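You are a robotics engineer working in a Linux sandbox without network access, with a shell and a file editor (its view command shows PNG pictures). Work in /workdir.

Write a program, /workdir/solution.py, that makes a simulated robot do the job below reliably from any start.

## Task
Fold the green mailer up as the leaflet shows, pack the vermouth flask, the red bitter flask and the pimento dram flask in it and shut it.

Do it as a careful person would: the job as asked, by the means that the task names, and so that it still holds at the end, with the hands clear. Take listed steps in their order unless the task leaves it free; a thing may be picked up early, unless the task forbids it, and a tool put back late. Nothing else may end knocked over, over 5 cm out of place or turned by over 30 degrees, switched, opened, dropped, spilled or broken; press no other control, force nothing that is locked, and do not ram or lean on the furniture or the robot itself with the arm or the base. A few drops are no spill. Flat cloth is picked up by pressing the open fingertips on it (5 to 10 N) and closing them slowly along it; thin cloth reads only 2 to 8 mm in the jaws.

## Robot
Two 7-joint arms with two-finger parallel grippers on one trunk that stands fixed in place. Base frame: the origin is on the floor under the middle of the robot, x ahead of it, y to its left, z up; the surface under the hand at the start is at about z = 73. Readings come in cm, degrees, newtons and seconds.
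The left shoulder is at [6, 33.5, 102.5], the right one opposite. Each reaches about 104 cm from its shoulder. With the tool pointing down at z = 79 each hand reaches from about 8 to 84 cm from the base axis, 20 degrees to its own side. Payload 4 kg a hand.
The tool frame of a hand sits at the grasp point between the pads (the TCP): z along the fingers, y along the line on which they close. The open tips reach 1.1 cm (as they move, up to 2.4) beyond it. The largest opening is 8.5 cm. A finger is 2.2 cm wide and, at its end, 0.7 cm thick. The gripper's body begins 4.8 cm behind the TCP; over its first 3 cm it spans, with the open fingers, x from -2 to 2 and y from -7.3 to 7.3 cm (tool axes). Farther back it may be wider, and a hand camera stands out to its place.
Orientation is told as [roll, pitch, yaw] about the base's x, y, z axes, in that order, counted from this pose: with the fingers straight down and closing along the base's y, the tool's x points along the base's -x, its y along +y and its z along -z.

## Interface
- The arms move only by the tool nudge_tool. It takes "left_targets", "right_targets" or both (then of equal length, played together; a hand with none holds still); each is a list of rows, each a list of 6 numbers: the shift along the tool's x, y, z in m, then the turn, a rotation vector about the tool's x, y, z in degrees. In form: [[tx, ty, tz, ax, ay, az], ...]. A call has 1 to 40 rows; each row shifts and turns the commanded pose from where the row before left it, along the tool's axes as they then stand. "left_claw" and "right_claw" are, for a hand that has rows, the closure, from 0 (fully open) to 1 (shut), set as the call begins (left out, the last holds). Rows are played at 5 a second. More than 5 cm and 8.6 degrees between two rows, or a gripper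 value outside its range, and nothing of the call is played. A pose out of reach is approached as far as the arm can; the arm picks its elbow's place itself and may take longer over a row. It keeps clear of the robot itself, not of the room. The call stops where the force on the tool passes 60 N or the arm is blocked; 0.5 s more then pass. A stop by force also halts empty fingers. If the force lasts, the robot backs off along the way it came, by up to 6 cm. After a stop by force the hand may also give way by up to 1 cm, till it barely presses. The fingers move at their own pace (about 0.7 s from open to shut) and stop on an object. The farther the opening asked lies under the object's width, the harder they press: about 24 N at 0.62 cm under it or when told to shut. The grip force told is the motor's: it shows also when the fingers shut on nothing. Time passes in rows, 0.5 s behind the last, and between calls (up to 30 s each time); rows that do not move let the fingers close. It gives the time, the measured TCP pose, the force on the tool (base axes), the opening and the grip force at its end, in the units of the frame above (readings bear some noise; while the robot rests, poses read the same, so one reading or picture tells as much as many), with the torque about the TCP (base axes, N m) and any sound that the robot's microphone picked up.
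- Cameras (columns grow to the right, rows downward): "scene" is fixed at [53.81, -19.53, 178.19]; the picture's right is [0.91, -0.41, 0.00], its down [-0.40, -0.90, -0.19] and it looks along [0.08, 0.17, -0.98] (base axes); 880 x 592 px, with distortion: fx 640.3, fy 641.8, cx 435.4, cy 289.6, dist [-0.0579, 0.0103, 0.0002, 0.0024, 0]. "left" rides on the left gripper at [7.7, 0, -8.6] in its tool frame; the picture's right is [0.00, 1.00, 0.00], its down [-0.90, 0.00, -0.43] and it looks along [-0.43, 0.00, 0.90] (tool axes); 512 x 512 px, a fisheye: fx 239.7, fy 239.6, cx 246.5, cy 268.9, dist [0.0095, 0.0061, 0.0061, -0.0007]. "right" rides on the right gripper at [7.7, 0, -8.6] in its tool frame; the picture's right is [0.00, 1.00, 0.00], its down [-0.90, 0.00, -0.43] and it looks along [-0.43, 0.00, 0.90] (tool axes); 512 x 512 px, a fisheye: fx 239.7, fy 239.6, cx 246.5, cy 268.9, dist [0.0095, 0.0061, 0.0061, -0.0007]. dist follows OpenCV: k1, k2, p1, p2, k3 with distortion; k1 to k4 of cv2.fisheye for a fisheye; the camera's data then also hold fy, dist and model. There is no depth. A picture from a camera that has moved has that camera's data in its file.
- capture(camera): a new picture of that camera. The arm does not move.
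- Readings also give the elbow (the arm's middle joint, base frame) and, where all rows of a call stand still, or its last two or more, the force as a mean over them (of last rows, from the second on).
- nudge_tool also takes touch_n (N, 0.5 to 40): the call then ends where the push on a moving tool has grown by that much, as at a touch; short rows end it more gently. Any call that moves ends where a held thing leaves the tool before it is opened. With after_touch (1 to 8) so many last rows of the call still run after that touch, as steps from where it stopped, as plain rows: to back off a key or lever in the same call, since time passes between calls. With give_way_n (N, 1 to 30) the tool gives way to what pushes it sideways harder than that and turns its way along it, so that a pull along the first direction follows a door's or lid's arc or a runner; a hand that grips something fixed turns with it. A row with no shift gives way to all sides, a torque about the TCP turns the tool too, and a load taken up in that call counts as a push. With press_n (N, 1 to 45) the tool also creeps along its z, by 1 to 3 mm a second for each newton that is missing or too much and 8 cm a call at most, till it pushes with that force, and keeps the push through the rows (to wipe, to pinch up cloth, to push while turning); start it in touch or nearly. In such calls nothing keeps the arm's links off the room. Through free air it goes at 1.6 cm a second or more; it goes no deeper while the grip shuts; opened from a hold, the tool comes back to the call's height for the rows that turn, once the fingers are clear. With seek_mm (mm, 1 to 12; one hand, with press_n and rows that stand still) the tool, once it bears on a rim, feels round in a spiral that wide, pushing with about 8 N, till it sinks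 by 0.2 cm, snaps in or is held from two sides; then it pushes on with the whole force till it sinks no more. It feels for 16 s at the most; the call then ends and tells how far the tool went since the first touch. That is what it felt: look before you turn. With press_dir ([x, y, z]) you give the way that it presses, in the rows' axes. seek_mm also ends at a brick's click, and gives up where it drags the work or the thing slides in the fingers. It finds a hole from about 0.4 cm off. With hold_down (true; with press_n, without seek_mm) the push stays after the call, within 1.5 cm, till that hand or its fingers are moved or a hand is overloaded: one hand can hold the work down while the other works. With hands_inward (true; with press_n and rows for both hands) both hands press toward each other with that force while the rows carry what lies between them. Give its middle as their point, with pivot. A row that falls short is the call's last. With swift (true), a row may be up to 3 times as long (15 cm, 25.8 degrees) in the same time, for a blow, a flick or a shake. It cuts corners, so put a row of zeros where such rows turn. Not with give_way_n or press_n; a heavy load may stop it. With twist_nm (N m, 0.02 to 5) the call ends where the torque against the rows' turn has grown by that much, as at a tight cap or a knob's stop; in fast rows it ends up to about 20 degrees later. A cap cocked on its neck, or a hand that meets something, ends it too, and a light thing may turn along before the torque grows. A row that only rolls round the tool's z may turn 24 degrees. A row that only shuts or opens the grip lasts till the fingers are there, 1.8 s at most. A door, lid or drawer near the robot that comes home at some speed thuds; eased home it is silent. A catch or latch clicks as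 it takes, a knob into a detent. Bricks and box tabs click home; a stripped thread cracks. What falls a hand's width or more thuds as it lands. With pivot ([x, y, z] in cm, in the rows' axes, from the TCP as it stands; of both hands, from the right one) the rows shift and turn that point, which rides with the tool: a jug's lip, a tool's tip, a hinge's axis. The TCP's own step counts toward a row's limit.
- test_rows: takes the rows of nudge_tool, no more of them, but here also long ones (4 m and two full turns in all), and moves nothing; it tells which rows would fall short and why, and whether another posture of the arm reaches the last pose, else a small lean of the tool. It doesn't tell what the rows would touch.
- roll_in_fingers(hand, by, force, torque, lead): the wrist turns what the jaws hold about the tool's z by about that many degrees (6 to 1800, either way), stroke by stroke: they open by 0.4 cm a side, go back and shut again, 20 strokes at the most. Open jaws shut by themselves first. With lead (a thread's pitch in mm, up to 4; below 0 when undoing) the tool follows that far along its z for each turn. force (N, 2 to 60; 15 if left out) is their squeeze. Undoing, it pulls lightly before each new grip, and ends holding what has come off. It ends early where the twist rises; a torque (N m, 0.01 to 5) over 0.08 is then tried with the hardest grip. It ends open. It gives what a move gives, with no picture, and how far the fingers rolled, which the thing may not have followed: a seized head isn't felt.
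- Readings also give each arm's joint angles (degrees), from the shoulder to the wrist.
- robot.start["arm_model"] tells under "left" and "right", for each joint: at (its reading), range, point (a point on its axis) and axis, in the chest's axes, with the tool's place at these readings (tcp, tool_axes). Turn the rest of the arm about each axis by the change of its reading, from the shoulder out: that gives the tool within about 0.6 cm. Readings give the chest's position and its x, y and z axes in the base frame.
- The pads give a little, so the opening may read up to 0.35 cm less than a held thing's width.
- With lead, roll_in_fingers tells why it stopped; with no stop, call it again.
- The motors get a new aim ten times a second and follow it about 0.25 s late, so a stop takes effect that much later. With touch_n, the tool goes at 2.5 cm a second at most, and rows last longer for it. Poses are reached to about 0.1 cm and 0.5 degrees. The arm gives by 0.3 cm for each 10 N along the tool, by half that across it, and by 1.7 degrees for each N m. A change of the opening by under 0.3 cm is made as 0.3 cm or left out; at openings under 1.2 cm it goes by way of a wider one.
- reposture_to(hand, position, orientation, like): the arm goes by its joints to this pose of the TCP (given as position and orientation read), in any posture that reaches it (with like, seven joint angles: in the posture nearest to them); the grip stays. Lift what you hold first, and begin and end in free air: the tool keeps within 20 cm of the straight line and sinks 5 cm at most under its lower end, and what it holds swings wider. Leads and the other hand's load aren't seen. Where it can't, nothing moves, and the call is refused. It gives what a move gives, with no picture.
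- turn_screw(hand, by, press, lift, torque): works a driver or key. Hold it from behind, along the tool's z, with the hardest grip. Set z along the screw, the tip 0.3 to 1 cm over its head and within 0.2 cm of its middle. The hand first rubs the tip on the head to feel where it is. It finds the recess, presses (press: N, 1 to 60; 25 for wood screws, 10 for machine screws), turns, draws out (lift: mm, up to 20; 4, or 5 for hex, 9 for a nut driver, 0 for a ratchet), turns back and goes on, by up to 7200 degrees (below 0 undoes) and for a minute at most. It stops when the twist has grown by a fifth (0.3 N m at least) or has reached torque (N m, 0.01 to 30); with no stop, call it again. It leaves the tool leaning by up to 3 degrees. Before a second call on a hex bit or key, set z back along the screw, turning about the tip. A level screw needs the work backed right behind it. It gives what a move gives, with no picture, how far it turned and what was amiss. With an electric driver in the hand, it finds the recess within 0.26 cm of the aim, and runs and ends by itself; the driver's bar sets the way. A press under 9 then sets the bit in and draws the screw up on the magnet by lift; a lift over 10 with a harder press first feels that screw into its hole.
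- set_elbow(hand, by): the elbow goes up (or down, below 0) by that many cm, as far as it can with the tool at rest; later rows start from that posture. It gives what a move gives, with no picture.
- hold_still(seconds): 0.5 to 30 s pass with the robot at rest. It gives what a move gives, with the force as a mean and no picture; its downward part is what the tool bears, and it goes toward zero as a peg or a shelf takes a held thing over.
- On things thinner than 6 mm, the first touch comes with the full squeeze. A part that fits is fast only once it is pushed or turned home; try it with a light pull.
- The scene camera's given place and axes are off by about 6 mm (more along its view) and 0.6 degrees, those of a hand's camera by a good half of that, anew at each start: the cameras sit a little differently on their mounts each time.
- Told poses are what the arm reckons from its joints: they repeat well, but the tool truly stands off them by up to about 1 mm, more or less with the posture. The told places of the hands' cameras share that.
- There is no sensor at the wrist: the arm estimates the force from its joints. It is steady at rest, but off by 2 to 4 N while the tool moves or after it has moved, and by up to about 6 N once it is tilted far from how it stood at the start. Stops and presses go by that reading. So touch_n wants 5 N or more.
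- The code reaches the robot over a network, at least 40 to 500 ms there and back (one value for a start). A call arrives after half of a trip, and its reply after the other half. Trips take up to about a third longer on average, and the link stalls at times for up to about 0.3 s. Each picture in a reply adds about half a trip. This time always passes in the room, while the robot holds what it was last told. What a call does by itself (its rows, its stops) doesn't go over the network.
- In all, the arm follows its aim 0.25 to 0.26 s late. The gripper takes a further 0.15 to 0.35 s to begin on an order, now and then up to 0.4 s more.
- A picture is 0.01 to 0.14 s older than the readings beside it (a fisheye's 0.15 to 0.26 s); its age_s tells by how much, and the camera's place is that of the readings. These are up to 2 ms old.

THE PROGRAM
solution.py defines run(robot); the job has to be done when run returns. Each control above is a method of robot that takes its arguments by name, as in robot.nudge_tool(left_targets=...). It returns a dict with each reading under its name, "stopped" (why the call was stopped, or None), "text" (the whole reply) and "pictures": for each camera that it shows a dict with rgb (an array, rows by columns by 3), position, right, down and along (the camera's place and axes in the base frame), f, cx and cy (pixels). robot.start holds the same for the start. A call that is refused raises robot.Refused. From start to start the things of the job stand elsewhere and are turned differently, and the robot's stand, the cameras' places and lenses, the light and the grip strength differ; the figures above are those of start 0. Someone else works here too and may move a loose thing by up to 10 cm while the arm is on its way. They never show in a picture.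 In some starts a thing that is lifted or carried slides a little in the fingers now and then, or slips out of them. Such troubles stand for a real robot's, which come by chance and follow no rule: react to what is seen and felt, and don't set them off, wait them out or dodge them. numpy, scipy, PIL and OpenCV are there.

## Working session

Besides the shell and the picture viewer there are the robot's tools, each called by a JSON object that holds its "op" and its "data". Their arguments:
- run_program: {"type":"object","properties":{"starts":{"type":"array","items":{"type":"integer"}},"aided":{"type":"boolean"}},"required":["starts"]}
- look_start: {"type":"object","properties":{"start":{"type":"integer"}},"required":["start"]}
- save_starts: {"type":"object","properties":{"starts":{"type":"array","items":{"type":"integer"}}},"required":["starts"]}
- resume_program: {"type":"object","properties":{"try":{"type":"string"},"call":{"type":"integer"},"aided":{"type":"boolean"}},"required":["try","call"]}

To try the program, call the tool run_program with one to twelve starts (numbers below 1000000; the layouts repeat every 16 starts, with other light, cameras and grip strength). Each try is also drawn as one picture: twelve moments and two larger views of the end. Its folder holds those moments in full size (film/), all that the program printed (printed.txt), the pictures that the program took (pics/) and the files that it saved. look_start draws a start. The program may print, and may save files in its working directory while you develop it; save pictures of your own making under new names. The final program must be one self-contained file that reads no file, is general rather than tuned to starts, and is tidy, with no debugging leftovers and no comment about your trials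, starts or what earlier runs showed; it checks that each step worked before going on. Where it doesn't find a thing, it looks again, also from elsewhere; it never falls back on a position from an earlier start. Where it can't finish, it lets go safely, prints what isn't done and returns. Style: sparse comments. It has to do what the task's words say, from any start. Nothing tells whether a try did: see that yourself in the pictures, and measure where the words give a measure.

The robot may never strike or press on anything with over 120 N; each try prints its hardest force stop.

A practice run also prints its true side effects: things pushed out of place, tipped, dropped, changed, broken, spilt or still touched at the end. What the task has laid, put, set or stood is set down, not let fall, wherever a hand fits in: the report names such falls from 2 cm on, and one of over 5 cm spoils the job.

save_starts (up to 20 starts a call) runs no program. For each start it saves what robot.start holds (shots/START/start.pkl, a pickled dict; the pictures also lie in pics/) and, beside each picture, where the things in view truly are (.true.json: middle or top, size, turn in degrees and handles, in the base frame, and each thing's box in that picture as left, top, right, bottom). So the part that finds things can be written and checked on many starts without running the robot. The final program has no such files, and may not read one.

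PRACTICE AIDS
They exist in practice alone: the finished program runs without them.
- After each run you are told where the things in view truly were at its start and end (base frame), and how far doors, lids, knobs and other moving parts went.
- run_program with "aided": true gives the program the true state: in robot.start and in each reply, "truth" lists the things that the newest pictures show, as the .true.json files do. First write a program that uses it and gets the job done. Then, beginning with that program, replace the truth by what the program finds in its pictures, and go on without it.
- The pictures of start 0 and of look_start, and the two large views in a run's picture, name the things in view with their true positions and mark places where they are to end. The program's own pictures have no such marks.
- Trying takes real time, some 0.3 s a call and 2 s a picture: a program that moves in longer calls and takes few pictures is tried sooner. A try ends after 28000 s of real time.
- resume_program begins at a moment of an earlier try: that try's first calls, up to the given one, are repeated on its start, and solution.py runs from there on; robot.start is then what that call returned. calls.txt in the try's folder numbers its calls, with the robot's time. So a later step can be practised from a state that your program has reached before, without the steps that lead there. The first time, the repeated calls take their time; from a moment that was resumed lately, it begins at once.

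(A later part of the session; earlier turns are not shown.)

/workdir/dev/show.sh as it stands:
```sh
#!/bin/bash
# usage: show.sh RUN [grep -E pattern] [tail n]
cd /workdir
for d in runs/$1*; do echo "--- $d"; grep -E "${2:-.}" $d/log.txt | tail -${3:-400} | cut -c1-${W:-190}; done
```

{"op": "run_program", "data": {"starts": [0,2,3,4,5,14], "aided": true}}

```text
start 0: the program ran to its end; ended at 667 s after 382 calls; force stops 0; side effects: none; picture: runs/034_start0/film.png
truly, at the start (base frame, cm): green mailer middle [53.8, 22.7, 73.1], turned -71.0 degrees; vermouth flask middle [59.7, -15.2, 74.1], turned 76.0 degrees; green mailer inside top [54.1, 22.8, 73.3], turned -71.0 degrees; red bitter flask middle [53.7, -26.9, 74.1], turned 41.0 degrees; pimento dram flask middle [73.1, -22.5, 74.1], turned 26.0 degrees; green mailer front wall middle [45.6, 19.9, 73.1], turned to 0.0 degrees (shut 90.0, open 0.0); green mailer left front ear middle [41.8, 31.4, 73.1], turned to -0.0 degrees (shut 90.0, open 0.0); green mailer back wall middle [62.0, 25.5, 73.1], turned to -0.0 degrees (shut 90.0, open 0.0); green mailer left outer wall middle [49.7, 34.6, 73.1], turned to -0.0 degrees (shut 90.0, open 0.0); green mailer right front ear middle [49.6, 8.5, 73.1], turned to -0.0 degrees (shut 90.0, open 0.0); green mailer right outer wall middle [57.8, 10.8, 73.1], turned to -0.0 degrees (shut 90.0, open 0.0); green mailer left wall top middle [48.7, 37.5, 73.1], turned to 0.0 degrees (shut 90.0, open 0.0); green mailer right wall top middle [58.8, 7.8, 73.1], turned to 0.0 degrees (shut 90.0, open 0.0); green mailer right inner wall middle [59.8, 5.0, 73.1], turned to 0.0 degrees (shut 90.0, open 0.0); green mailer left back ear middle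 [57.9, 36.9, 73.1], turned to 0.0 degrees (shut 90.0, open 0.0); green mailer right back ear middle [65.7, 14.0, 73.1], turned to 0.0 degrees (shut 90.0, open 0.0)
truly, at the end (base frame, cm): green mailer middle [53.5, 3.9, 73.1], turned -101.0 degrees; vermouth flask middle [65.3, -30.5, 74.1], turned -90.0 degrees; green mailer inside top [53.9, 3.8, 73.3], turned -101.0 degrees; red bitter flask middle [51.3, -30.0, 74.1], turned -91.0 degrees; pimento dram flask middle [73.1, -22.5, 74.1], turned 26.0 degrees; green mailer right lid wing middle [57.6, -7.7, 84.5], turned to -1.4 degrees (shut 90.0, open 0.0); green mailer left lid wing middle [61.5, 13.3, 84.5], turned to -0.6 degrees (shut 90.0, open 0.0); green mailer right wall top middle [51.8, -5.4, 78.6], turned to 91.2 degrees (shut 90.0, open 0.0); green mailer left wall top middle [55.3, 13.3, 78.6], turned to 92.6 degrees (shut 90.0, open 0.0); green mailer right outer wall middle [51.7, -5.8, 75.9], turned to 89.5 degrees (shut 90.0, open 0.0); green mailer left outer wall middle [55.4, 13.6, 75.9], turned to 89.5 degrees (shut 90.0, open 0.0); green mailer right inner wall middle [51.9, -5.1, 75.9], turned to 88.1 degrees (shut 90.0, open 0.0); green mailer left inner wall middle [55.2, 12.9, 75.9], turned to 86.7 degrees (shut 90.0, open 0.0); green mailer tuck flap middle [59.7, 2.8, 92.5], turned to 0.5 degrees (shut 90.0, open 0.0); green mailer lid middle [59.5, 2.8, 84.4], turned to -0.9 degrees (shut 90.0, open 0.0); green mailer front wall middle [47.8, 5.0, 75.9], turned to 90.5 degrees (shut 90.0, open 0.0)
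truly, parts that move: green mailer front wall turns from 90 (shut) to 0 (open) degrees: 0 at the start, 0 to 130.5 on the way, 90.5 at the end; green mailer left front ear turns from 90 (shut) to 0 (open) degrees: -0 at the start, -0 to 154.7 on the way, 89.5 at the end; green mailer back wall turns from 90 (shut) to 0 (open) degrees: -0 at the start, -0 to 135.3 on the way, 89.5 at the end; green mailer left outer wall turns from 90 (shut) to 0 (open) degrees: -0 at the start, -0 to 90.5 on the way, 89.5 at the end; green mailer right front ear turns from 90 (shut) to 0 (open) degrees: -0 at the start, -0 to 161.7 on the way, 90.1 at the end; green mailer right outer wall turns from 90 (shut) to 0 (open) degrees: -0 at the start, -0 to 90.5 on the way, 89.5 at the end; green mailer left wall top turns from 90 (shut) to 0 (open) degrees: 0 at the start, -0.1 to 99.3 on the way, 92.6 at the end; green mailer right wall top turns from 90 (shut) to 0 (open) degrees: 0 at the start, -0.1 to 98.3 on the way, 91.2 at the end

start 2: the program ran to its end; ended at 876 s after 495 calls; force stops 0; side effects: none; picture: runs/034_start2/film.png
truly, at the start (base frame, cm): green mailer middle [49.9, 19.1, 73.2], turned -146.0 degrees; vermouth flask middle [59.0, -29.4, 74.1], turned 119.0 degrees; green mailer inside top [50.2, 18.8, 73.3], turned -146.0 degrees; red bitter flask middle [60.4, -16.7, 74.1], turned -168.0 degrees; pimento dram flask middle [42.4, -24.5, 74.1], turned -82.0 degrees; green mailer back wall middle [54.8, 12.0, 73.2], turned to -0.1 degrees (shut 90.0, open 0.0); green mailer right back ear middle [44.7, 5.3, 73.2], turned to 0.0 degrees (shut 90.0, open 0.0); green mailer lid middle [59.5, 4.9, 73.2], turned to 0.0 degrees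 (shut 90.0, open 0.0); green mailer right outer wall middle [39.5, 12.1, 73.2], turned to 0.0 degrees (shut 90.0, open 0.0); green mailer left back ear middle [64.7, 18.9, 73.2], turned to -0.0 degrees (shut 90.0, open 0.0); green mailer front wall middle [45.1, 26.3, 73.2], turned to -0.0 degrees (shut 90.0, open 0.0); green mailer left outer wall middle [60.4, 26.2, 73.2], turned to -0.0 degrees (shut 90.0, open 0.0); green mailer right lid wing middle [50.8, -1.2, 73.2], turned to 0.0 degrees (shut 90.0, open 0.0); green mailer right wall top middle [36.9, 10.4, 73.2], turned to -0.0 degrees (shut 90.0, open 0.0); green mailer left lid wing middle [68.5, 10.8, 73.2], turned to -0.0 degrees (shut 90.0, open 0.0); green mailer left wall top middle [62.9, 27.9, 73.2], turned to -0.0 degrees (shut 90.0, open 0.0)
truly, at the end (base frame, cm): green mailer middle [49.2, 13.3, 73.1], turned -95.0 degrees; vermouth flask middle [50.7, 18.7, 74.4], turned -93.0 degrees; red bitter flask middle [49.5, 7.7, 74.4], turned -95.0 degrees; pimento dram flask middle [50.2, 13.8, 74.4], turned -93.0 degrees; green mailer right lid wing middle [48.4, 4.9, 80.2], turned to 95.1 degrees (shut 90.0, open 0.0); green mailer left lid wing middle [49.7, 21.8, 80.2], turned to 97.5 degrees (shut 90.0, open 0.0); green mailer right wall top middle [48.5, 3.9, 78.6], turned to 93.3 degrees (shut 90.0, open 0.0); green mailer left wall top middle [50.0, 22.8, 78.6], turned to 92.7 degrees (shut 90.0, open 0.0); green mailer right outer wall middle [48.5, 3.5, 75.9], turned to 89.5 degrees (shut 90.0, open 0.0); green mailer left outer wall middle [50.0, 23.2, 75.9], turned to 89.5 degrees (shut 90.0, open 0.0); green mailer right inner wall middle [48.5, 4.2, 75.9], turned to 86.0 degrees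 (shut 90.0, open 0.0); green mailer left inner wall middle [50.0, 22.5, 75.9], turned to 86.6 degrees (shut 90.0, open 0.0); green mailer tuck flap middle [44.6, 13.7, 82.6], turned to 102.4 degrees (shut 90.0, open 0.0); green mailer lid middle [50.2, 13.3, 81.8], turned to 56.3 degrees (shut 90.0, open 0.0); green mailer front wall middle [43.3, 13.8, 75.9], turned to 89.4 degrees (shut 90.0, open 0.0); green mailer back wall middle [55.1, 12.9, 75.9], turned to 90.7 degrees (shut 90.0, open 0.0)
truly, parts that move: green mailer back wall turns from 90 (shut) to 0 (open) degrees: -0.1 at the start, -0.1 to 135.1 on the way, 90.7 at the end; green mailer right back ear turns from 90 (shut) to 0 (open) degrees: 0 at the start, -1.4 to 163.4 on the way, 89.5 at the end; green mailer lid turns from 90 (shut) to 0 (open) degrees: 0 at the start, -12.6 to 91.5 on the way, 56.3 at the end; green mailer right outer wall turns from 90 (shut) to 0 (open) degrees: 0 at the start, 0 to 90.6 on the way, 89.5 at the end; green mailer left back ear turns from 90 (shut) to 0 (open) degrees: -0 at the start, -1.8 to 159.1 on the way, 89.5 at the end; green mailer front wall turns from 90 (shut) to 0 (open) degrees: -0 at the start, -0 to 131.7 on the way, 89.4 at the end; green mailer left outer wall turns from 90 (shut) to 0 (open) degrees: -0 at the start, -0.1 to 90.4 on the way, 89.5 at the end; green mailer right lid wing turns from 90 (shut) to 0 (open) degrees: 0 at the start, -1.5 to 162.4 on the way, 95.1 at the end

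start 3: the program ran to its end; ended at 148 s after 85 calls; force stops 0; side effects: none; picture: runs/034_start3/film.png
truly, at the start (base frame, cm): green mailer middle [36.9, 20.9, 73.1], turned -112.0 degrees; vermouth flask middle [43.8, -6.4, 74.1], turned 133.0 degrees; green mailer inside top [37.3, 20.7, 73.3], turned -112.0 degrees; red bitter flask middle [46.8, -18.0, 74.1], turned 126.0 degrees; pimento dram flask middle [59.6, -9.4, 74.1], turned -52.0 degrees; green mailer left back ear middle [49.3, 29.0, 73.1], turned to 0.0 degrees (shut 90.0, open 0.0); green mailer left lid wing middle [57.0, 24.5, 73.1], turned to 0.0 degrees (shut 90.0, open 0.0); green mailer left inner wall middle [43.8, 38.3, 73.1], turned to 0.0 degrees (shut 90.0, open 0.0); green mailer left wall top middle [42.7, 35.5, 73.1], turned to 0.0 degrees (shut 90.0, open 0.0); green mailer left outer wall middle [41.6, 32.6, 73.1], turned to -0.0 degrees (shut 90.0, open 0.0); green mailer lid middle [52.9, 14.6, 73.1], turned to -0.0 degrees (shut 90.0, open 0.0); green mailer back wall middle [45.0, 17.7, 73.1], turned to -0.0 degrees (shut 90.0, open 0.0); green mailer right lid wing middle [49.1, 4.6, 73.1], turned to 0.0 degrees (shut 90.0, open 0.0); green mailer left front ear middle [33.5, 35.3, 73.1], turned to -0.0 degrees (shut 90.0, open 0.0); green mailer tuck flap middle [60.4, 11.6, 73.1], turned to -0.0 degrees (shut 90.0, open 0.0); green mailer right back ear middle [40.4, 6.5, 73.1], turned to 0.0 degrees (shut 90.0, open 0.0)
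truly, at the end (base frame, cm): green mailer middle [39.3, 18.1, 73.2], turned -90.0 degrees; vermouth flask middle [33.1, -16.0, 74.1], turned -90.0 degrees; green mailer inside top [39.7, 18.1, 73.3], turned -90.0 degrees; red bitter flask middle [46.8, -18.0, 74.1], turned 126.0 degrees; pimento dram flask middle [59.6, -9.4, 74.1], turned -52.0 degrees; green mailer left inner wall middle [39.4, 36.8, 73.2], turned to 0.1 degrees (shut 90.0, open 0.0); green mailer right inner wall middle [39.2, -0.6, 73.2], turned to 0.1 degrees (shut 90.0, open 0.0); green mailer left wall top middle [39.4, 33.8, 73.2], turned to -0.1 degrees (shut 90.0, open 0.0); green mailer right wall top middle [39.2, 2.4, 73.2], turned to -0.0 degrees (shut 90.0, open 0.0); green mailer left outer wall middle [39.4, 30.7, 73.2], turned to -0.0 degrees (shut 90.0, open 0.0); green mailer right outer wall middle [39.2, 5.5, 73.2], turned to 0.0 degrees (shut 90.0, open 0.0); green mailer left front ear middle [30.8, 30.2, 73.2], turned to 0.0 degrees (shut 90.0, open 0.0); green mailer right front ear middle [30.7, 6.0, 73.2], turned to 0.0 degrees (shut 90.0, open 0.0); green mailer right back ear middle [47.7, 5.9, 73.2], turned to 0.0 degrees (shut 90.0, open 0.0); green mailer left back ear middle [47.9, 30.1, 73.2], turned to 0.0 degrees (shut 90.0, open 0.0); green mailer right lid wing middle [56.5, 7.2, 73.2], turned to 0.0 degrees (shut 90.0, open 0.0)
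truly, parts that move: green mailer left back ear turns from 90 (shut) to 0 (open) degrees: 0 at the start, 0 to 0 on the way, 0 at the end; green mailer left lid wing turns from 90 (shut) to 0 (open) degrees: 0 at the start, 0 to 0 on the way, 0 at the end; green mailer left inner wall turns from 90 (shut) to 0 (open) degrees: 0 at the start, 0 to 0.1 on the way, 0.1 at the end; green mailer left wall top turns from 90 (shut) to 0 (open) degrees: 0 at the start, -0.1 to 0 on the way, -0.1 at the end; green mailer left outer wall turns from 90 (shut) to 0 (open) degrees: -0 at the start, -0 to -0 on the way, -0 at the end; green mailer lid turns from 90 (shut) to 0 (open) degrees: -0 at the start, -0 to -0 on the way, -0 at the end; green mailer back wall turns from 90 (shut) to 0 (open) degrees: -0 at the start, -0 to -0 on the way, -0 at the end; green mailer right lid wing turns from 90 (shut) to 0 (open) degrees: 0 at the start, 0 to 0 on the way, 0 at the end

start 4: the program ran to its end; ended at 183 s after 113 calls; force stops 0; side effects: none; picture: runs/034_start4/film.png
truly, at the start (base frame, cm): green mailer middle [45.1, 28.2, 73.2], turned 21.0 degrees; vermouth flask middle [47.0, -16.5, 74.1], turned 95.0 degrees; green mailer inside top [45.0, 28.6, 73.3], turned 21.0 degrees; red bitter flask middle [35.9, -0.2, 74.1], turned -81.0 degrees; pimento dram flask middle [52.6, -2.8, 74.1], turned -92.0 degrees; green mailer right back ear middle [53.4, 40.5, 73.2], turned to -0.0 degrees (shut 90.0, open 0.0); green mailer right lid wing middle [49.0, 48.2, 73.1], turned to 0.0 degrees (shut 90.0, open 0.0); green mailer right wall top middle [59.8, 33.8, 73.2], turned to -0.0 degrees (shut 90.0, open 0.0); green mailer right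 outer wall middle [56.9, 32.7, 73.2], turned to 0.0 degrees (shut 90.0, open 0.0); green mailer right inner wall middle [62.6, 34.9, 73.2], turned to 0.0 degrees (shut 90.0, open 0.0); green mailer back wall middle [42.1, 36.3, 73.2], turned to -0.1 degrees (shut 90.0, open 0.0); green mailer lid middle [39.0, 44.2, 73.1], turned to 0.0 degrees (shut 90.0, open 0.0); green mailer right front ear middle [59.5, 24.6, 73.2], turned to -0.0 degrees (shut 90.0, open 0.0); leaflet middle [78.6, 26.6, 86.3], turned -93.0 degrees; green mailer left front ear middle [36.9, 15.9, 73.2], turned to -0.0 degrees (shut 90.0, open 0.0); green mailer tuck flap middle [36.1, 51.8, 73.2], turned to -0.0 degrees (shut 90.0, open 0.0)
truly, at the end (base frame, cm): green mailer middle [37.9, 18.0, 73.2], turned -86.0 degrees; vermouth flask middle [47.0, -16.5, 74.1], turned 95.0 degrees; green mailer inside top [38.3, 18.1, 73.3], turned -86.0 degrees; red bitter flask middle [32.6, -16.0, 74.1], turned -90.0 degrees; pimento dram flask middle [58.5, -5.5, 74.1], turned -90.0 degrees; green mailer left inner wall middle [36.6, 36.7, 73.2], turned to 0.0 degrees (shut 90.0, open 0.0); green mailer right inner wall middle [39.3, -0.6, 73.2], turned to 0.0 degrees (shut 90.0, open 0.0); green mailer left wall top middle [36.8, 33.7, 73.2], turned to 0.0 degrees (shut 90.0, open 0.0); green mailer right wall top middle [39.1, 2.4, 73.2], turned to -0.0 degrees (shut 90.0, open 0.0); green mailer left outer wall middle [37.0, 30.6, 73.2], turned to 0.0 degrees (shut 90.0, open 0.0); green mailer right outer wall middle [38.8, 5.5, 73.2], turned to 0.0 degrees (shut 90.0, open 0.0); green mailer right front ear middle [30.3, 5.3, 73.2], turned to 0.0 degrees (shut 90.0, open 0.0); green mailer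 left back ear middle [45.6, 30.7, 73.2], turned to 0.1 degrees (shut 90.0, open 0.0); green mailer left front ear middle [28.6, 29.5, 73.2], turned to 0.0 degrees (shut 90.0, open 0.0); green mailer right back ear middle [47.3, 6.6, 73.2], turned to 0.0 degrees (shut 90.0, open 0.0); green mailer left lid wing middle [54.4, 30.0, 73.2], turned to 0.0 degrees (shut 90.0, open 0.0)
truly, parts that move: green mailer right back ear turns from 90 (shut) to 0 (open) degrees: -0 at the start, -0 to -0 on the way, 0 at the end; green mailer right lid wing turns from 90 (shut) to 0 (open) degrees: 0 at the start, 0 to 0.1 on the way, 0.1 at the end; green mailer right wall top turns from 90 (shut) to 0 (open) degrees: -0 at the start, -0.1 to -0 on the way, -0 at the end; green mailer right outer wall turns from 90 (shut) to 0 (open) degrees: 0 at the start, -0.1 to 0 on the way, 0 at the end; green mailer right inner wall turns from 90 (shut) to 0 (open) degrees: 0 at the start, 0 to 0.1 on the way, 0 at the end; green mailer back wall turns from 90 (shut) to 0 (open) degrees: -0.1 at the start, -0.1 to -0 on the way, -0 at the end; green mailer lid turns from 90 (shut) to 0 (open) degrees: 0 at the start, 0 to 0.1 on the way, 0 at the end; green mailer right front ear turns from 90 (shut) to 0 (open) degrees: -0 at the start, -0 to 0.1 on the way, 0 at the end

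start 5: the program ran to its end; ended at 503 s after 217 calls; force stops 0; side effects: none; picture: runs/034_start5/film.png
truly, at the start (base frame, cm): green mailer middle [31.8, 4.0, 73.2], turned -91.0 degrees; vermouth flask middle [27.8, -17.6, 74.4], turned 39.0 degrees; green mailer inside top [32.2, 3.9, 73.3], turned -91.0 degrees; red bitter flask middle [41.3, -31.2, 74.1], turned 80.0 degrees; pimento dram flask middle [47.4, -20.8, 74.1], turned 16.0 degrees; green mailer lid middle [48.9, 3.7, 73.2], turned to 0.0 degrees (shut 90.0, open 0.0); green mailer left lid wing middle [49.2, 14.4, 73.2], turned to 0.0 degrees (shut 90.0, open 0.0); green mailer back wall middle [40.5, 3.8, 73.2], turned to -0.0 degrees (shut 90.0, open 0.0); green mailer left back ear middle [40.5, 15.9, 73.2], turned to 0.0 degrees (shut 90.0, open 0.0); green mailer tuck flap middle [57.1, 3.5, 73.1], turned to 0.0 degrees (shut 90.0, open 0.0); green mailer right lid wing middle [48.9, -7.0, 73.2], turned to 0.0 degrees (shut 90.0, open 0.0); green mailer left outer wall middle [32.0, 16.6, 73.2], turned to -0.0 degrees (shut 90.0, open 0.0); green mailer right inner wall middle [31.5, -14.8, 73.2], turned to -0.0 degrees (shut 90.0, open 0.0); green mailer left wall top middle [32.0, 19.6, 73.2], turned to -0.0 degrees (shut 90.0, open 0.0); green mailer right back ear middle [40.1, -8.3, 73.2], turned to -0.0 degrees (shut 90.0, open 0.0); green mailer left inner wall middle [32.1, 22.7, 73.2], turned to -0.0 degrees (shut 90.0, open 0.0)
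truly, at the end (base frame, cm): green mailer middle [41.4, 15.2, 73.1], turned -88.0 degrees; vermouth flask middle [33.5, -22.0, 74.1], turned -90.0 degrees; green mailer inside top [41.8, 15.2, 73.3], turned -88.0 degrees; red bitter flask middle [41.3, -31.2, 74.1], turned 80.0 degrees; pimento dram flask middle [47.4, -20.8, 74.1], turned 16.0 degrees; green mailer right inner wall middle [42.0, -0.8, 79.5], turned to 1.4 degrees (shut 90.0, open 0.0); green mailer right lid wing middle [50.2, 4.8, 84.3], turned to 0.2 degrees (shut 90.0, open 0.0); green mailer right wall top middle [41.9, 1.2, 77.3], turned to 1.3 degrees (shut 90.0, open 0.0); green mailer left lid wing middle [49.4, 26.2, 84.3], turned to -0.4 degrees (shut 90.0, open 0.0); green mailer right front ear middle [37.9, 5.9, 76.2], turned to 96.4 degrees (shut 90.0, open 0.0); green mailer right outer wall middle [41.8, 3.4, 75.1], turned to 44.9 degrees (shut 90.0, open 0.0); green mailer left inner wall middle [40.7, 33.9, 73.2], turned to -0.0 degrees (shut 90.0, open 0.0); green mailer right back ear middle [45.7, 5.9, 76.3], turned to 92.2 degrees (shut 90.0, open 0.0); green mailer left front ear middle [37.2, 24.9, 76.2], turned to 81.7 degrees (shut 90.0, open 0.0); green mailer left wall top middle [40.9, 30.9, 73.2], turned to -0.0 degrees (shut 90.0, open 0.0); green mailer tuck flap middle [51.5, 15.6, 92.1], turned to 0.8 degrees (shut 90.0, open 0.0)
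truly, parts that move: green mailer lid turns from 90 (shut) to 0 (open) degrees: 0 at the start, -3.3 to 11.2 on the way, -0.4 at the end; green mailer left lid wing turns from 90 (shut) to 0 (open) degrees: 0 at the start, -0.4 to 0 on the way, -0.4 at the end; green mailer back wall turns from 90 (shut) to 0 (open) degrees: -0 at the start, -0 to 135.3 on the way, 77.8 at the end; green mailer left back ear turns from 90 (shut) to 0 (open) degrees: 0 at the start, -2 to 154.2 on the way, 90.6 at the end; green mailer tuck flap turns from 90 (shut) to 0 (open) degrees: 0 at the start, 0 to 0.9 on the way, 0.8 at the end; green mailer right lid wing turns from 90 (shut) to 0 (open) degrees: 0 at the start, 0 to 0.2 on the way, 0.2 at the end; green mailer left outer wall turns from 90 (shut) to 0 (open) degrees: -0 at the start, -0 to 3.1 on the way, 0 at the end; green mailer right inner wall turns from 90 (shut) to 0 (open) degrees: -0 at the start, -0 to 8.5 on the way, 1.4 at the end

start 14: the program ran to its end; ended at 1270 s after 606 calls; force stops 0; side effects: none; picture: runs/034_start14/film.png
truly, at the start (base frame, cm): green mailer middle [40.5, 25.8, 73.2], turned -119.0 degrees; vermouth flask middle [61.5, -10.5, 74.1], turned -28.0 degrees; green mailer inside top [40.9, 25.6, 73.3], turned -119.0 degrees; red bitter flask middle [38.3, 1.2, 74.1], turned 67.0 degrees; pimento dram flask middle [35.8, -20.5, 74.1], turned -5.0 degrees; green mailer right lid wing middle [50.4, 8.0, 73.1], turned to 0.0 degrees (shut 90.0, open 0.0); green mailer left outer wall middle [46.7, 36.8, 73.2], turned to 0.0 degrees (shut 90.0, open 0.0); green mailer back wall middle [48.1, 21.5, 73.2], turned to -0.1 degrees (shut 90.0, open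 0.0); green mailer left back ear middle [53.9, 32.2, 73.2], turned to -0.0 degrees (shut 90.0, open 0.0); green mailer left wall top middle [48.2, 39.5, 73.2], turned to -0.0 degrees (shut 90.0, open 0.0); green mailer front wall middle [33.0, 30.0, 73.2], turned to -0.0 degrees (shut 90.0, open 0.0); green mailer left front ear middle [39.0, 40.5, 73.2], turned to -0.0 degrees (shut 90.0, open 0.0); green mailer left inner wall middle [49.7, 42.1, 73.2], turned to 0.0 degrees (shut 90.0, open 0.0); green mailer left lid wing middle [60.9, 26.7, 73.1], turned to 0.0 degrees (shut 90.0, open 0.0); green mailer lid middle [55.5, 17.4, 73.1], turned to 0.0 degrees (shut 90.0, open 0.0); green mailer right back ear middle [42.1, 11.0, 73.2], turned to -0.0 degrees (shut 90.0, open 0.0)
truly, at the end (base frame, cm): green mailer middle [42.9, 17.7, 73.1], turned -81.0 degrees; vermouth flask middle [42.8, 23.5, 74.4], turned -80.0 degrees; red bitter flask middle [44.8, 12.1, 74.4], turned -81.0 degrees; pimento dram flask middle [43.8, 18.0, 74.4], turned -81.0 degrees; green mailer left lid wing middle [41.2, 26.0, 80.0], turned to 97.6 degrees (shut 90.0, open 0.0); green mailer left wall top middle [41.3, 27.1, 78.6], turned to 94.0 degrees (shut 90.0, open 0.0); green mailer right lid wing middle [44.0, 9.3, 80.0], turned to 96.6 degrees (shut 90.0, open 0.0); green mailer right wall top middle [44.4, 8.3, 78.6], turned to 92.9 degrees (shut 90.0, open 0.0); green mailer left outer wall middle [41.3, 27.4, 75.9], turned to 89.5 degrees (shut 90.0, open 0.0); green mailer left inner wall middle [41.4, 26.7, 75.9], turned to 85.2 degrees (shut 90.0, open 0.0); green mailer right outer wall middle [44.5, 8.0, 75.9], turned to 89.5 degrees (shut 90.0, open 0.0); green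 mailer right inner wall middle [44.4, 8.7, 75.9], turned to 86.4 degrees (shut 90.0, open 0.0); green mailer tuck flap middle [38.2, 16.9, 82.4], turned to 102.6 degrees (shut 90.0, open 0.0); green mailer lid middle [43.8, 17.8, 81.7], turned to 57.0 degrees (shut 90.0, open 0.0); green mailer front wall middle [37.0, 16.7, 75.9], turned to 89.4 degrees (shut 90.0, open 0.0); green mailer back wall middle [48.6, 18.6, 75.9], turned to 91.3 degrees (shut 90.0, open 0.0)
truly, parts that move: green mailer right lid wing turns from 90 (shut) to 0 (open) degrees: 0 at the start, -2 to 163.6 on the way, 96.6 at the end; green mailer left outer wall turns from 90 (shut) to 0 (open) degrees: 0 at the start, -0.2 to 90.5 on the way, 89.5 at the end; green mailer back wall turns from 90 (shut) to 0 (open) degrees: -0.1 at the start, -0.1 to 135.3 on the way, 91.3 at the end; green mailer left back ear turns from 90 (shut) to 0 (open) degrees: -0 at the start, -2 to 157.6 on the way, 89.5 at the end; green mailer left wall top turns from 90 (shut) to 0 (open) degrees: -0 at the start, -0.1 to 99.3 on the way, 94 at the end; green mailer front wall turns from 90 (shut) to 0 (open) degrees: -0 at the start, -0 to 130.7 on the way, 89.4 at the end; green mailer left front ear turns from 90 (shut) to 0 (open) degrees: -0 at the start, -0 to 145.7 on the way, 89.5 at the end; green mailer left inner wall turns from 90 (shut) to 0 (open) degrees: 0 at the start, 0 to 106.7 on the way, 85.2 at the end
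```

```bash
cd /workdir; W=170 dev/show.sh 034 "FAILED|END|>> [a-z]|STOP|reach|site|step (1|7|11) "
```

```text
--- runs/034_start0
site {'x': np.float64(53.5), 'y': 4, 'yaw': -100}
==== step 1 from call 70 [-58, 75, -95, 93, 38, 62, 165] [-56, 49, -79, 119, 21, 22, 156]
>> roll the right wall in: the walls are not held upright
==== FAILED Failed('could not roll the left wall in') 
--- runs/034_start14
site {'x': np.float64(41.5), 'y': 17, 'yaw': -90}
==== step 1 from call 71 [-88, 81, -106, 111, 39, 71, 164] [-39, 38, -77, 132, 23, 5, 140]
==== step 7 from call 286 [-87, 85, -109, 112, 42, 73, 160] [-39, 44, -79, 130, 52, 9, 114]
==== step 11 from call 404 [-88, 81, -106, 111, 39, 71, 162] [-41, 51, -89, 130, 74, 20, 92]
405 drag_by_wall:842 l -18.8,-5.7,17.1 f1,2,-2 w3.4 |   left hand out of reach, approached as far as the arm can: row 5 (row 5: joint 4 at its end (1 is at the shoulder);
>> move the mailer: the left hand fell short
413 drag_by_wall:842 l -18.7,-5.6,17.2 f2,2,-2 w3.4 |   left hand out of reach, approached as far as the arm can: row 5 (row 5: joint 4 at its end (1 is at the shoulder);
>> move the mailer: the left hand fell short
421 drag_by_wall:842 l -18.7,-5.6,17.2 f1,1,-1 w3.4 |   left hand out of reach, approached as far as the arm can: row 5 (row 5: joint 4 at its end (1 is at the shoulder);
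>> move the mailer: the left hand fell short
429 drag_by_wall:842 l -18.7,-5.6,17.2 f1,2,-3 w3.4 |   left hand out of reach, approached as far as the arm can: row 5 (row 5: joint 4 at its end (1 is at the shoulder);
>> move the mailer: the left hand fell short
437 drag_by_wall:842 l -18.7,-5.6,17.3 f3,-0,-3 w3.4 |   left hand out of reach, approached as far as the arm can: row 5 (row 5: joint 4 at its end (1 is at the shoulder)
>> move the mailer: the left hand fell short
473 drag_by_wall:842 l -18.9,-5.4,17.3 f1,2,-3 w3.4 |   left hand out of reach, approached as far as the arm can: row 5 (row 5: joint 4 at its end (1 is at the shoulder);
>> move the mailer: the left hand fell short
481 drag_by_wall:842 l -18.8,-5.4,17.3 f0,1,-3 w3.4 |   left hand out of reach, approached as far as the arm can: row 5 (row 5: joint 4 at its end (1 is at the shoulder);
>> move the mailer: the left hand fell short
489 drag_by_wall:842 l -18.8,-5.3,17.3 f2,1,-2 w3.4 |   left hand out of reach, approached as far as the arm can: row 5 (row 5: joint 4 at its end (1 is at the shoulder);
>> move the mailer: the left hand fell short
497 drag_by_wall:842 l -18.8,-5.4,17.3 f2,0,-3 w3.4 |   left hand out of reach, approached as far as the arm can: row 5 (row 5: joint 4 at its end (1 is at the shoulder);
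>> move the mailer: the left hand fell short
505 drag_by_wall:842 l -18.8,-5.3,17.2 f2,2,-2 w3.4 |   left hand out of reach, approached as far as the arm can: row 5 (row 5: joint 4 at its end (1 is at the shoulder);
>> move the mailer: the left hand fell short
540 drag_by_wall:842 l -18.8,-5.4,17.3 f2,3,-3 w3.4 |   left hand out of reach, approached as far as the arm can: row 5 (row 5: joint 4 at its end (1 is at the shoulder);
>> move the mailer: the left hand fell short
548 drag_by_wall:842 l -18.8,-5.4,17.2 f1,1,-2 w3.4 |   left hand out of reach, approached as far as the arm can: row 5 (row 5: joint 4 at its end (1 is at the shoulder);
>> move the mailer: the left hand fell short
556 drag_by_wall:842 l -18.9,-5.3,17.3 f1,2,-2 w3.4 |   left hand out of reach, approached as far as the arm can: row 5 (row 5: joint 4 at its end (1 is at the shoulder);
>> move the mailer: the left hand fell short
564 drag_by_wall:842 l -18.8,-5.4,17.3 f2,2,-3 w3.4 |   left hand out of reach, approached as far as the arm can: row 5 (row 5: joint 4 at its end (1 is at the shoulder);
>> move the mailer: the left hand fell short
572 drag_by_wall:842 l -18.8,-5.3,17.3 f2,1,-4 w3.4 |   left hand out of reach, approached as far as the arm can: row 5 (row 5: joint 4 at its end (1 is at the shoulder);
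>> move the mailer: the left hand fell short
==== FAILED Failed('could not shut the lid') 
--- runs/034_start2
site {'x': np.float64(43.5), 'y': 13, 'yaw': -90}
==== step 1 from call 57 [-82, 77, -103, 111, 38, 65, 162] [-48, 42, -80, 130, 24, 10, 144]
>> roll the right wall in: the walls are not held upright
>> roll the right wall in: the walls are not held upright
==== step 7 from call 298 [-80, 86, -111, 114, 48, 70, 151] [-47, 55, -88, 128, 59, 22, 114]
==== step 11 from call 415 [-77, 90, -118, 114, 52, 76, 144] [-48, 50, -86, 128, 45, 17, 127]
==== FAILED Failed('could not shut the lid') 
--- runs/034_start3
76 calibrate:711 l -18.3,3.3,23.0 f-3,-1,0 w0.0 r 18.0,4.0,23.1 f1,-1,3 w0.0 |   left hand out of reach, approached as far as the arm can: row 13 (row 13: joint 6, 7 at i
79 calibrate:711 l -18.4,3.1,23.0 f-3,-0,1 w0.0 r 17.9,3.6,23.3 f-0,-0,3 w0.0 |   left hand out of reach, approached as far as the arm can: row 1 (row 1: joint 6, 7 at it
==== FAILED Failed('the left hand fell short') 
83 withdraw:749 l -18.9,2.9,23.9 f-1,-1,2 w0.0 |   left hand out of reach, approached as far as the arm can: row 1 (row 1: joint 6, 7 at its end (1 is at the shoulder); s
84 withdraw:753 l -19.0,2.8,24.2 f-2,-1,1 w0.0 |   left hand out of reach, approached as far as the arm can: row 1 (row 1: joint 6, 7 at its end (1 is at the shoulder); s
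--- runs/034_start4
>> pimento dram flask: the flask is not in the jaws
104 calibrate:711 l -18.4,3.6,23.0 f-1,-1,1 w0.0 r 18.1,4.0,23.3 f-1,1,0 w0.0 |   left hand out of reach, approached as far as the arm can: row 14 (row 14: joint 6, 7 at 
107 calibrate:711 l -18.4,3.5,23.0 f-0,-1,0 w0.0 r 17.9,3.5,23.3 f-1,1,-1 w0.0 |   left hand out of reach, approached as far as the arm can: row 1 (row 1: joint 6, 7 at i
==== FAILED Failed('the left hand fell short') 
111 withdraw:749 l -18.9,3.4,24.0 f-1,1,0 w0.0 |   left hand out of reach, approached as far as the arm can: row 1 (row 1: joint 6, 7 at its end (1 is at the shoulder); s
112 withdraw:753 l -19.0,3.2,24.2 f-1,-1,0 w0.0 |   left hand out of reach, approached as far as the arm can: row 1 (row 1: joint 6, 7 at its end (1 is at the shoulder); 
--- runs/034_start5
site {'x': np.float64(41.5), 'y': 17, 'yaw': -90}
==== step 1 from call 47 [-90, 80, -107, 116, 39, 67, 160] [-44, 45, -83, 131, 42, 11, 126]
>> roll the right wall in: the walls are not held upright
>> roll the right wall in: the walls are not held upright
>> roll the right wall in: the walls are not held upright
==== FAILED Failed('could not roll the right wall in') 
```

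```bash
cd /workdir; for k in 3 4; do head -9 runs/034_start$k/log.txt | cut -c1-170; done; grep -E "^## |^>>|^====" runs/034_start5/log.txt | tail -14 | cut -c1-170;  grep -E "^## |^>>|^====" runs/034_start0/log.txt | tail -16 | cut -c1-170
```

```text
==== step 0 from call 0 [17, 34, 38, 80, -21, 73, -158] [0, 32, -36, 79, 19, 75, 144]
## survey n=0 t=0 sup 0.00 err 0.18,-0.00,0.4 
1 prepare:1349 l -6.5,2.7,35.0 f0,-2,-1 w8.5 | box(36.9,20.9,73.1 y-112 t0) V(43.8,-6.4,74.1 y133 t0) R(46.8,-18.0,74.1 y126 t0) P(59.6,-9.4,74.1 y-52 t0) 
2 prepare:1349 |  
3 rest_upright:737 l -14.3,-6.5,25.6 f-0,-2,0 w8.5 |  
4 rest_upright:737 l -15.3,-7.7,24.3 f0,-0,0 w8.5 |  
5 rest_upright:738 l -17.5,-6.9,22.6 f-2,-1,-2 w8.5 |  
6 prepare:1349 r 41.8,21.8,35.0 f0,-0,1 w8.5 |  
7 prepare:1349 |  
==== step 0 from call 0 [23, 38, 65, 76, -34, 87, -141] [23, 28, -20, 81, 9, 73, 137]
## survey n=0 t=0 sup 0.00 err 0.18,-0.04,0.1 
1 prepare:1349 l -3.9,-0.8,35.0 f1,1,1 w8.5 | box(45.1,28.2,73.2 y21 t0) V(47.0,-16.5,74.1 y95 t0) R(35.9,-0.2,74.1 y-81 t0) P(52.6,-2.8,74.1 y-92 t0) 
2 prepare:1349 |  
3 rest_upright:737 l -5.7,11.3,25.5 f-0,1,1 w8.5 |  
4 rest_upright:737 l -5.9,12.9,24.3 f-0,2,2 w8.5 |  
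5 rest_upright:738 l -4.0,13.8,22.6 f-0,-0,2 w8.5 |  
6 prepare:1349 r -22.7,-49.4,35.0 f1,-1,-0 w8.5 |  
7 prepare:1349 |  
## look n=144 t=357 sup 0.98 err -0.19,0.02,-0.8 F 71/? B 65/? lfe 89/82 rfe 90/96 rbe 95/92
==== step 5 from call 144 [-87, 83, -108, 112, 42, 72, 160] [-40, 42, -80, 130, 44, 9, 121]
## look n=150 t=370 sup 0.96 err -0.20,0.00,-0.8 lfe 89/82 rfe 90/96
## look n=164 t=403 sup 0.98 err -0.18,-0.10,-0.8 lfe 89/82 rfe 90/96 ro 46/45
## look n=173 t=420 sup 0.97 err -0.09,-0.04,0.1 F 91/92 B 83/84 lfe 89/94
>> roll the right wall in: the walls are not held upright
## look n=182 t=435 sup 0.97 err -0.09,-0.02,0.2 B 77/? lfe 89/82 rfe 90/96 ro 46/45 rt 0/1 ri 0/1
## look n=191 t=452 sup 0.97 err -0.12,-0.13,-0.0 F 91/92 B 80/81
>> roll the right wall in: the walls are not held upright
## look n=200 t=467 sup 0.97 err -0.09,-0.11,0.1 B 77/? lfe 89/82 rfe 90/96 ro 46/45 rt 0/1 ri 0/1
## look n=209 t=485 sup 0.97 err -0.13,-0.08,-0.3 F 92/92 B 84/85
>> roll the right wall in: the walls are not held upright
## look n=217 t=501 sup 0.97 err -0.06,-0.08,-0.2 B 76/? lfe 89/82 rfe 90/96 ro 46/45 rt 0/1 ri 0/1
==== FAILED Failed('could not roll the right wall in') 
## look n=223 t=424 sup 0.97 err 0.10,-0.02,-0.3 B 87/? ro 92/90 rt 55/93 ri 45/?
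## look n=235 t=440 sup 0.96 err 0.08,-0.02,-0.3 F 91/91 B 85/89 L 4/-1 rt 55/93
>> roll the right wall in: the walls are not held upright
## look n=243 t=452 sup 0.98 err 0.12,-0.08,-0.0 B 86/? L 3/-1 ro 91/90 rt 90/93 ri 90/?
==== step 6 from call 243 [-55, 77, -97, 91, 40, 66, 165] [-59, 52, -84, 124, 39, 21, 136]
## look n=247 t=457 sup 0.96 err 0.22,-0.10,0.1 
## look n=255 t=468 sup 0.98 err 0.11,-0.03,-0.2 
## look n=261 t=476 sup 0.97 err 0.06,-0.03,-0.3 
## look n=275 t=508 sup 0.98 err 0.06,0.01,-0.2 lo 46/45
## look n=281 t=516 sup 0.97 err 0.02,-0.01,-0.3 
## look n=304 t=552 sup 0.96 err 0.12,0.02,-0.7 B 88/? lbe 94/90 lo 91/90 lt 55/93 li 45/87
## look n=310 t=562 sup 0.96 err 0.06,0.00,-0.5 lt 55/93 li 45/87
## look n=343 t=609 sup 0.97 err 0.13,-0.01,-0.9 B 88/? lbe 94/90 lo 91/90 lt 55/93 li 45/87
## look n=349 t=619 sup 0.96 err 0.01,0.06,-0.6 lt 55/93 li 45/87
## look n=382 t=666 sup 0.97 err 0.14,-0.00,-0.3 B 88/? lbe 94/90 lo 91/90 lt 55/93 li 45/87
==== FAILED Failed('could not roll the left wall in') 
```

```bash
cd /workdir; sed -n '/==== step 8/,$p' runs/034_start2/log.txt | cut -c1-170 | head -95
```

```text
==== step 8 from call 363 [-80, 86, -111, 114, 48, 70, 151] [-49, 53, -89, 128, 55, 21, 117]
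364 pin_wall:1256 r 10.6,-2.5,8.6 f1,-0,-1 w0.0 |  
365 pin_wall:1258 r 10.6,-2.5,7.6 f6,-2,21 w0.0 |  
## look n=368 t=645 sup 0.95 err 0.26,0.04,-0.3 ri 90/86
369 fold_wing:1268 l -14.0,9.2,11.2 f-1,-1,2 w0.0 |  
370 fold_wing:1270 l -8.2,4.3,11.2 f-2,-2,0 w0.0 | L=-4 lw=168 
371 fold_wing:1271 |  
372 fold_wing:1272 l -19.2,-9.6,22.7 f-0,0,1 w0.0 | L=-2 lw=98 
373 unpin:787 r 10.6,-2.5,7.8 f1,1,5 w0.0 |  
374 unpin:788 r 23.2,-0.4,22.4 f-0,-2,-0 w0.0 |  
## look n=377 t=666 sup 0.91 err 0.25,0.06,-0.2 lw 97/98 ri 90/86
==== step 9 from call 377 [-77, 92, -120, 114, 53, 78, 143] [-48, 53, -89, 128, 56, 21, 116]
378 pin_wall:1256 l -10.6,-2.5,8.7 f-1,-1,1 w0.0 |  
379 pin_wall:1258 l -10.6,-2.5,7.7 f-1,-5,21 w0.0 |  
## look n=382 t=671 sup 0.90 err 0.22,0.05,-0.3 ri 90/86
383 fold_wing:1268 r 14.1,9.2,11.2 f1,-1,-2 w0.0 |  
384 fold_wing:1270 r 8.2,4.3,11.2 f1,-2,-0 w0.0 | L=-4 rw=162 
385 fold_wing:1271 |  
386 fold_wing:1272 r 23.3,-0.4,22.7 f1,-2,-2 w0.0 | L=-1 rw=95 
387 unpin:787 l -10.6,-2.5,7.8 f0,-1,5 w0.0 |  
388 unpin:788 l -19.0,-9.6,22.6 f-1,0,1 w0.0 |  
## look n=391 t=691 sup 0.90 err 0.17,0.11,-0.2 ri 90/86 rw 92/95
==== step 10 from call 391 [-77, 91, -118, 114, 52, 76, 143] [-48, 53, -90, 128, 56, 22, 116]
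392 pin_wall:1256 l -10.6,-2.4,8.4 f0,1,0 w0.0 |  
393 pin_wall:1258 l -10.6,-2.6,7.7 f1,-3,22 w0.0 |  
## look n=396 t=696 sup 0.88 err 0.18,0.14,-0.3 ri 90/86
397 fold_tuck:1296 r 7.7,6.4,20.9 f0,0,-2 w5.1 |  
398 fold_tuck:1298 r 7.7,6.4,20.8 f-1,-0,-1 w0.3 g21 |  
399 fold_tuck:1299 r 7.5,2.5,15.3 f-5,-9,1 w0.8 g26 | L=18 T=94 box(48.3,13.6,73.1 y-94 t0) V(49.3,19.8,74.4 y-93 t0) R(48.2,8.0,74.4 y-95 t0) P(48.7,14.1,74.4 y-93 t0) 
400 fold_tuck:1300 |  
401 fold_tuck:1301 r 7.6,2.8,18.0 f-6,-0,-2 w0.3 g21 | L=9 T=67 box(47.8,13.5,73.2 y-96 t0) R(47.4,7.8,74.4 y-97 t0) P(48.3,13.9,74.4 y-96 t0) 
402 fold_tuck:1302 r 7.7,2.8,18.0 f0,-0,-1 w2.1 | T=58 
403 fold_tuck:1303 r 20.3,2.8,18.1 f-0,-1,-3 w2.1 | T=54 
404 fold_tuck:1304 r 2.0,4.5,22.3 f2,0,0 w3.8 |  
405 fold_tuck:1306 r 1.9,5.1,15.9 f2,-3,2 w3.8 | T=135 
406 fold_tuck:1307 r 1.9,5.8,15.7 f2,-2,3 w2.6 | T=149 
407 fold_tuck:1308 r 2.0,6.1,15.6 f3,-1,2 w1.0 g22 | T=172 V(49.0,19.6,74.4 y-96 t0) 
408 fold_tuck:1309 |  
409 fold_tuck:1310 r 2.0,2.2,15.8 f1,1,0 w8.5 | T=103 
410 fold_tuck:1311 r 23.3,-0.4,22.6 f1,-0,-2 w8.5 |  
411 unpin:787 l -10.5,-2.5,7.8 f2,1,4 w0.0 |  
412 unpin:788 l -19.0,-9.6,22.6 f-0,0,-0 w0.0 |  
## look n=415 t=746 sup 0.96 err 0.19,0.08,-0.4 T 100/103 ri 90/86
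==== step 11 from call 415 [-77, 90, -118, 114, 52, 76, 144] [-48, 50, -86, 128, 45, 17, 127]
416 pin_wall:1256 l -10.5,-2.6,8.4 f-0,0,1 w0.0 |  
417 pin_wall:1258 l -10.7,-2.6,7.7 f-0,-6,22 w0.0 |  
## look n=420 t=750 sup 0.95 err 0.20,0.15,-0.3 ri 90/86
421 shut_lid:1328 r 2.0,1.6,15.9 f2,-1,0 w8.5 |  
422 shut_lid:1329 r 2.0,-5.1,11.6 f2,3,0 w8.5 | L=46 
423 unpin:787 l -10.6,-2.6,7.8 f-1,-2,6 w0.0 |  
424 unpin:788 l -19.7,-9.4,22.5 f-1,0,0 w0.0 | B=91 
425 shut_lid:1331 r 2.0,-6.0,9.8 f1,-0,2 w8.5 | L=55 box(47.4,13.5,73.1 y-97 t0) R(47.0,7.9,74.4 y-98 t0) 
426 shut_lid:1333 r 2.0,-4.5,11.5 f1,2,-0 w4.6 | P(47.9,13.9,74.4 y-97 t0) 
427 shut_lid:1333 r 2.0,-4.0,11.8 f0,-0,1 w3.3 | T=120 
428 shut_lid:1334 r 2.0,-5.2,9.4 f1,-0,1 w3.2 | L=69 
429 shut_lid:1335 r 2.1,-5.7,8.8 f0,1,2 w5.0 | L=66 T=109 box(46.4,13.6,73.1 y-98 t0) V(48.1,19.6,74.4 y-97 t0) R(46.2,7.9,74.4 y-98 t0) P(47.2,14.0,74.4 y-97 t0) 
430 shut_lid:1336 r 1.9,-4.7,9.9 f1,2,6 w5.1 | L=74 T=102 box(45.9,13.6,73.1 y-98 t0) 
431 shut_lid:1337 r 1.5,-2.5,10.6 f2,0,2 w0.0 | box(48.5,13.8,73.1 y-97 t0) V(50.2,19.9,74.4 y-96 t0) R(48.5,8.2,74.4 y-98 t0) P(49.4,14.2,74.4 y-96 t0) LEFT
432 shut_lid:1337 r 1.5,-2.8,10.5 f-2,6,16 w0.0 |  
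433 shut_lid:1338 r 1.5,-2.8,10.4 f2,5,32 w0.0 |  
434 shut_lid:1339 r 1.5,-2.8,10.4 f3,4,35 w0.0 |  
435 shut_lid:1340 |  
436 shut_lid:1341 r 1.5,-2.8,10.4 f-1,6,21 w0.0 |  
437 shut_lid:1342 r 23.5,-4.1,21.3 f1,-1,-1 w0.0 | L=45 box(47.8,13.4,73.1 y-97 t0) V(49.5,19.2,74.4 y-96 t0) R(47.9,7.7,74.4 y-98 t0) P(48.8,13.8,74.4 y-96 t0) 
## look n=440 t=784 sup 0.97 err 0.20,0.06,0.1 L 48/45 ri 90/86
441 stand_up:733 r 23.2,-4.5,21.2 f0,-1,-1 w0.0 |  
442 rest_upright:737 r 21.3,-6.1,24.3 f0,0,-2 w0.0 |  
443 rest_upright:738 r 22.8,-4.3,22.6 f1,0,-1 w0.0 |  
444 pin_wall:1256 l -10.5,-2.5,8.6 f-1,1,2 w0.0 |  
445 pin_wall:1258 l -10.5,-2.6,7.7 f0,-2,20 w0.0 |  
## look n=448 t=794 sup 0.93 err 0.21,0.06,-0.1 ri 90/86
449 shut_lid:1328 r 2.0,-4.1,13.0 f1,1,-0 w8.5 |  
450 shut_lid:1329 r 2.0,-5.1,11.5 f1,1,1 w8.5 |  
451 unpin:787 l -10.5,-2.6,7.8 f-1,-1,7 w0.0 |  
452 unpin:788 l -20.1,-9.6,22.6 f-1,0,2 w0.0 |  
453 shut_lid:1331 r 2.0,-6.0,9.6 f0,-1,0 w8.5 | L=57 
454 shut_lid:1333 r 2.0,-4.6,11.4 f1,0,1 w4.6 |  
455 shut_lid:1333 r 2.0,-4.1,11.7 f1,0,-0 w3.1 | T=114 
456 shut_lid:1334 r 2.0,-5.2,9.4 f1,-3,2 w3.0 | L=71 
457 shut_lid:1335 r 2.0,-5.8,8.6 f1,0,2 w5.1 | T=103 
458 shut_lid:1336 r 2.0,-4.9,9.4 f0,1,0 w5.1 | L=82 
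459 shut_lid:1337 r 2.0,-3.5,9.0 f-0,-0,0 w0.0 |  
460 shut_lid:1338 r 2.0,-3.5,8.0 f1,-1,1 w0.0 | L=90 
461 shut_lid:1339 r 2.0,-3.5,7.6 f16,-9,42 w0.0 |  
462 shut_lid:1340 |  
463 shut_lid:1341 r 2.0,-3.5,7.7 f10,-6,26 w0.0 |  
464 shut_lid:1342 r 22.8,-4.1,21.2 f0,-1,-1 w0.0 | L=56 
## look n=467 t=828 sup 0.97 err 0.14,0.14,-0.5 L 60/56 ri 90/86
468 stand_up:733 r 22.8,-3.8,21.2 f1,0,-0 w0.0 |  
469 rest_upright:737 r 21.4,-5.7,24.4 f2,0,-2 w0.0 |  
470 rest_upright:738 r 22.9,-3.9,22.6 f-0,-1,-0 w0.0 |  
471 pin_wall:1256 l -10.5,-2.4,8.5 f0,0,1 w0.0 |  
472 pin_wall:1258 l -10.5,-2.4,7.7 f-0,-4,21 w0.0 |  
## look n=475 t=839 sup 0.95 err 0.18,0.13,-0.4 ri 90/86
476 shut_lid:1328 r 2.0,-5.0,11.4 f2,-0,-0 w8.5 |  
```

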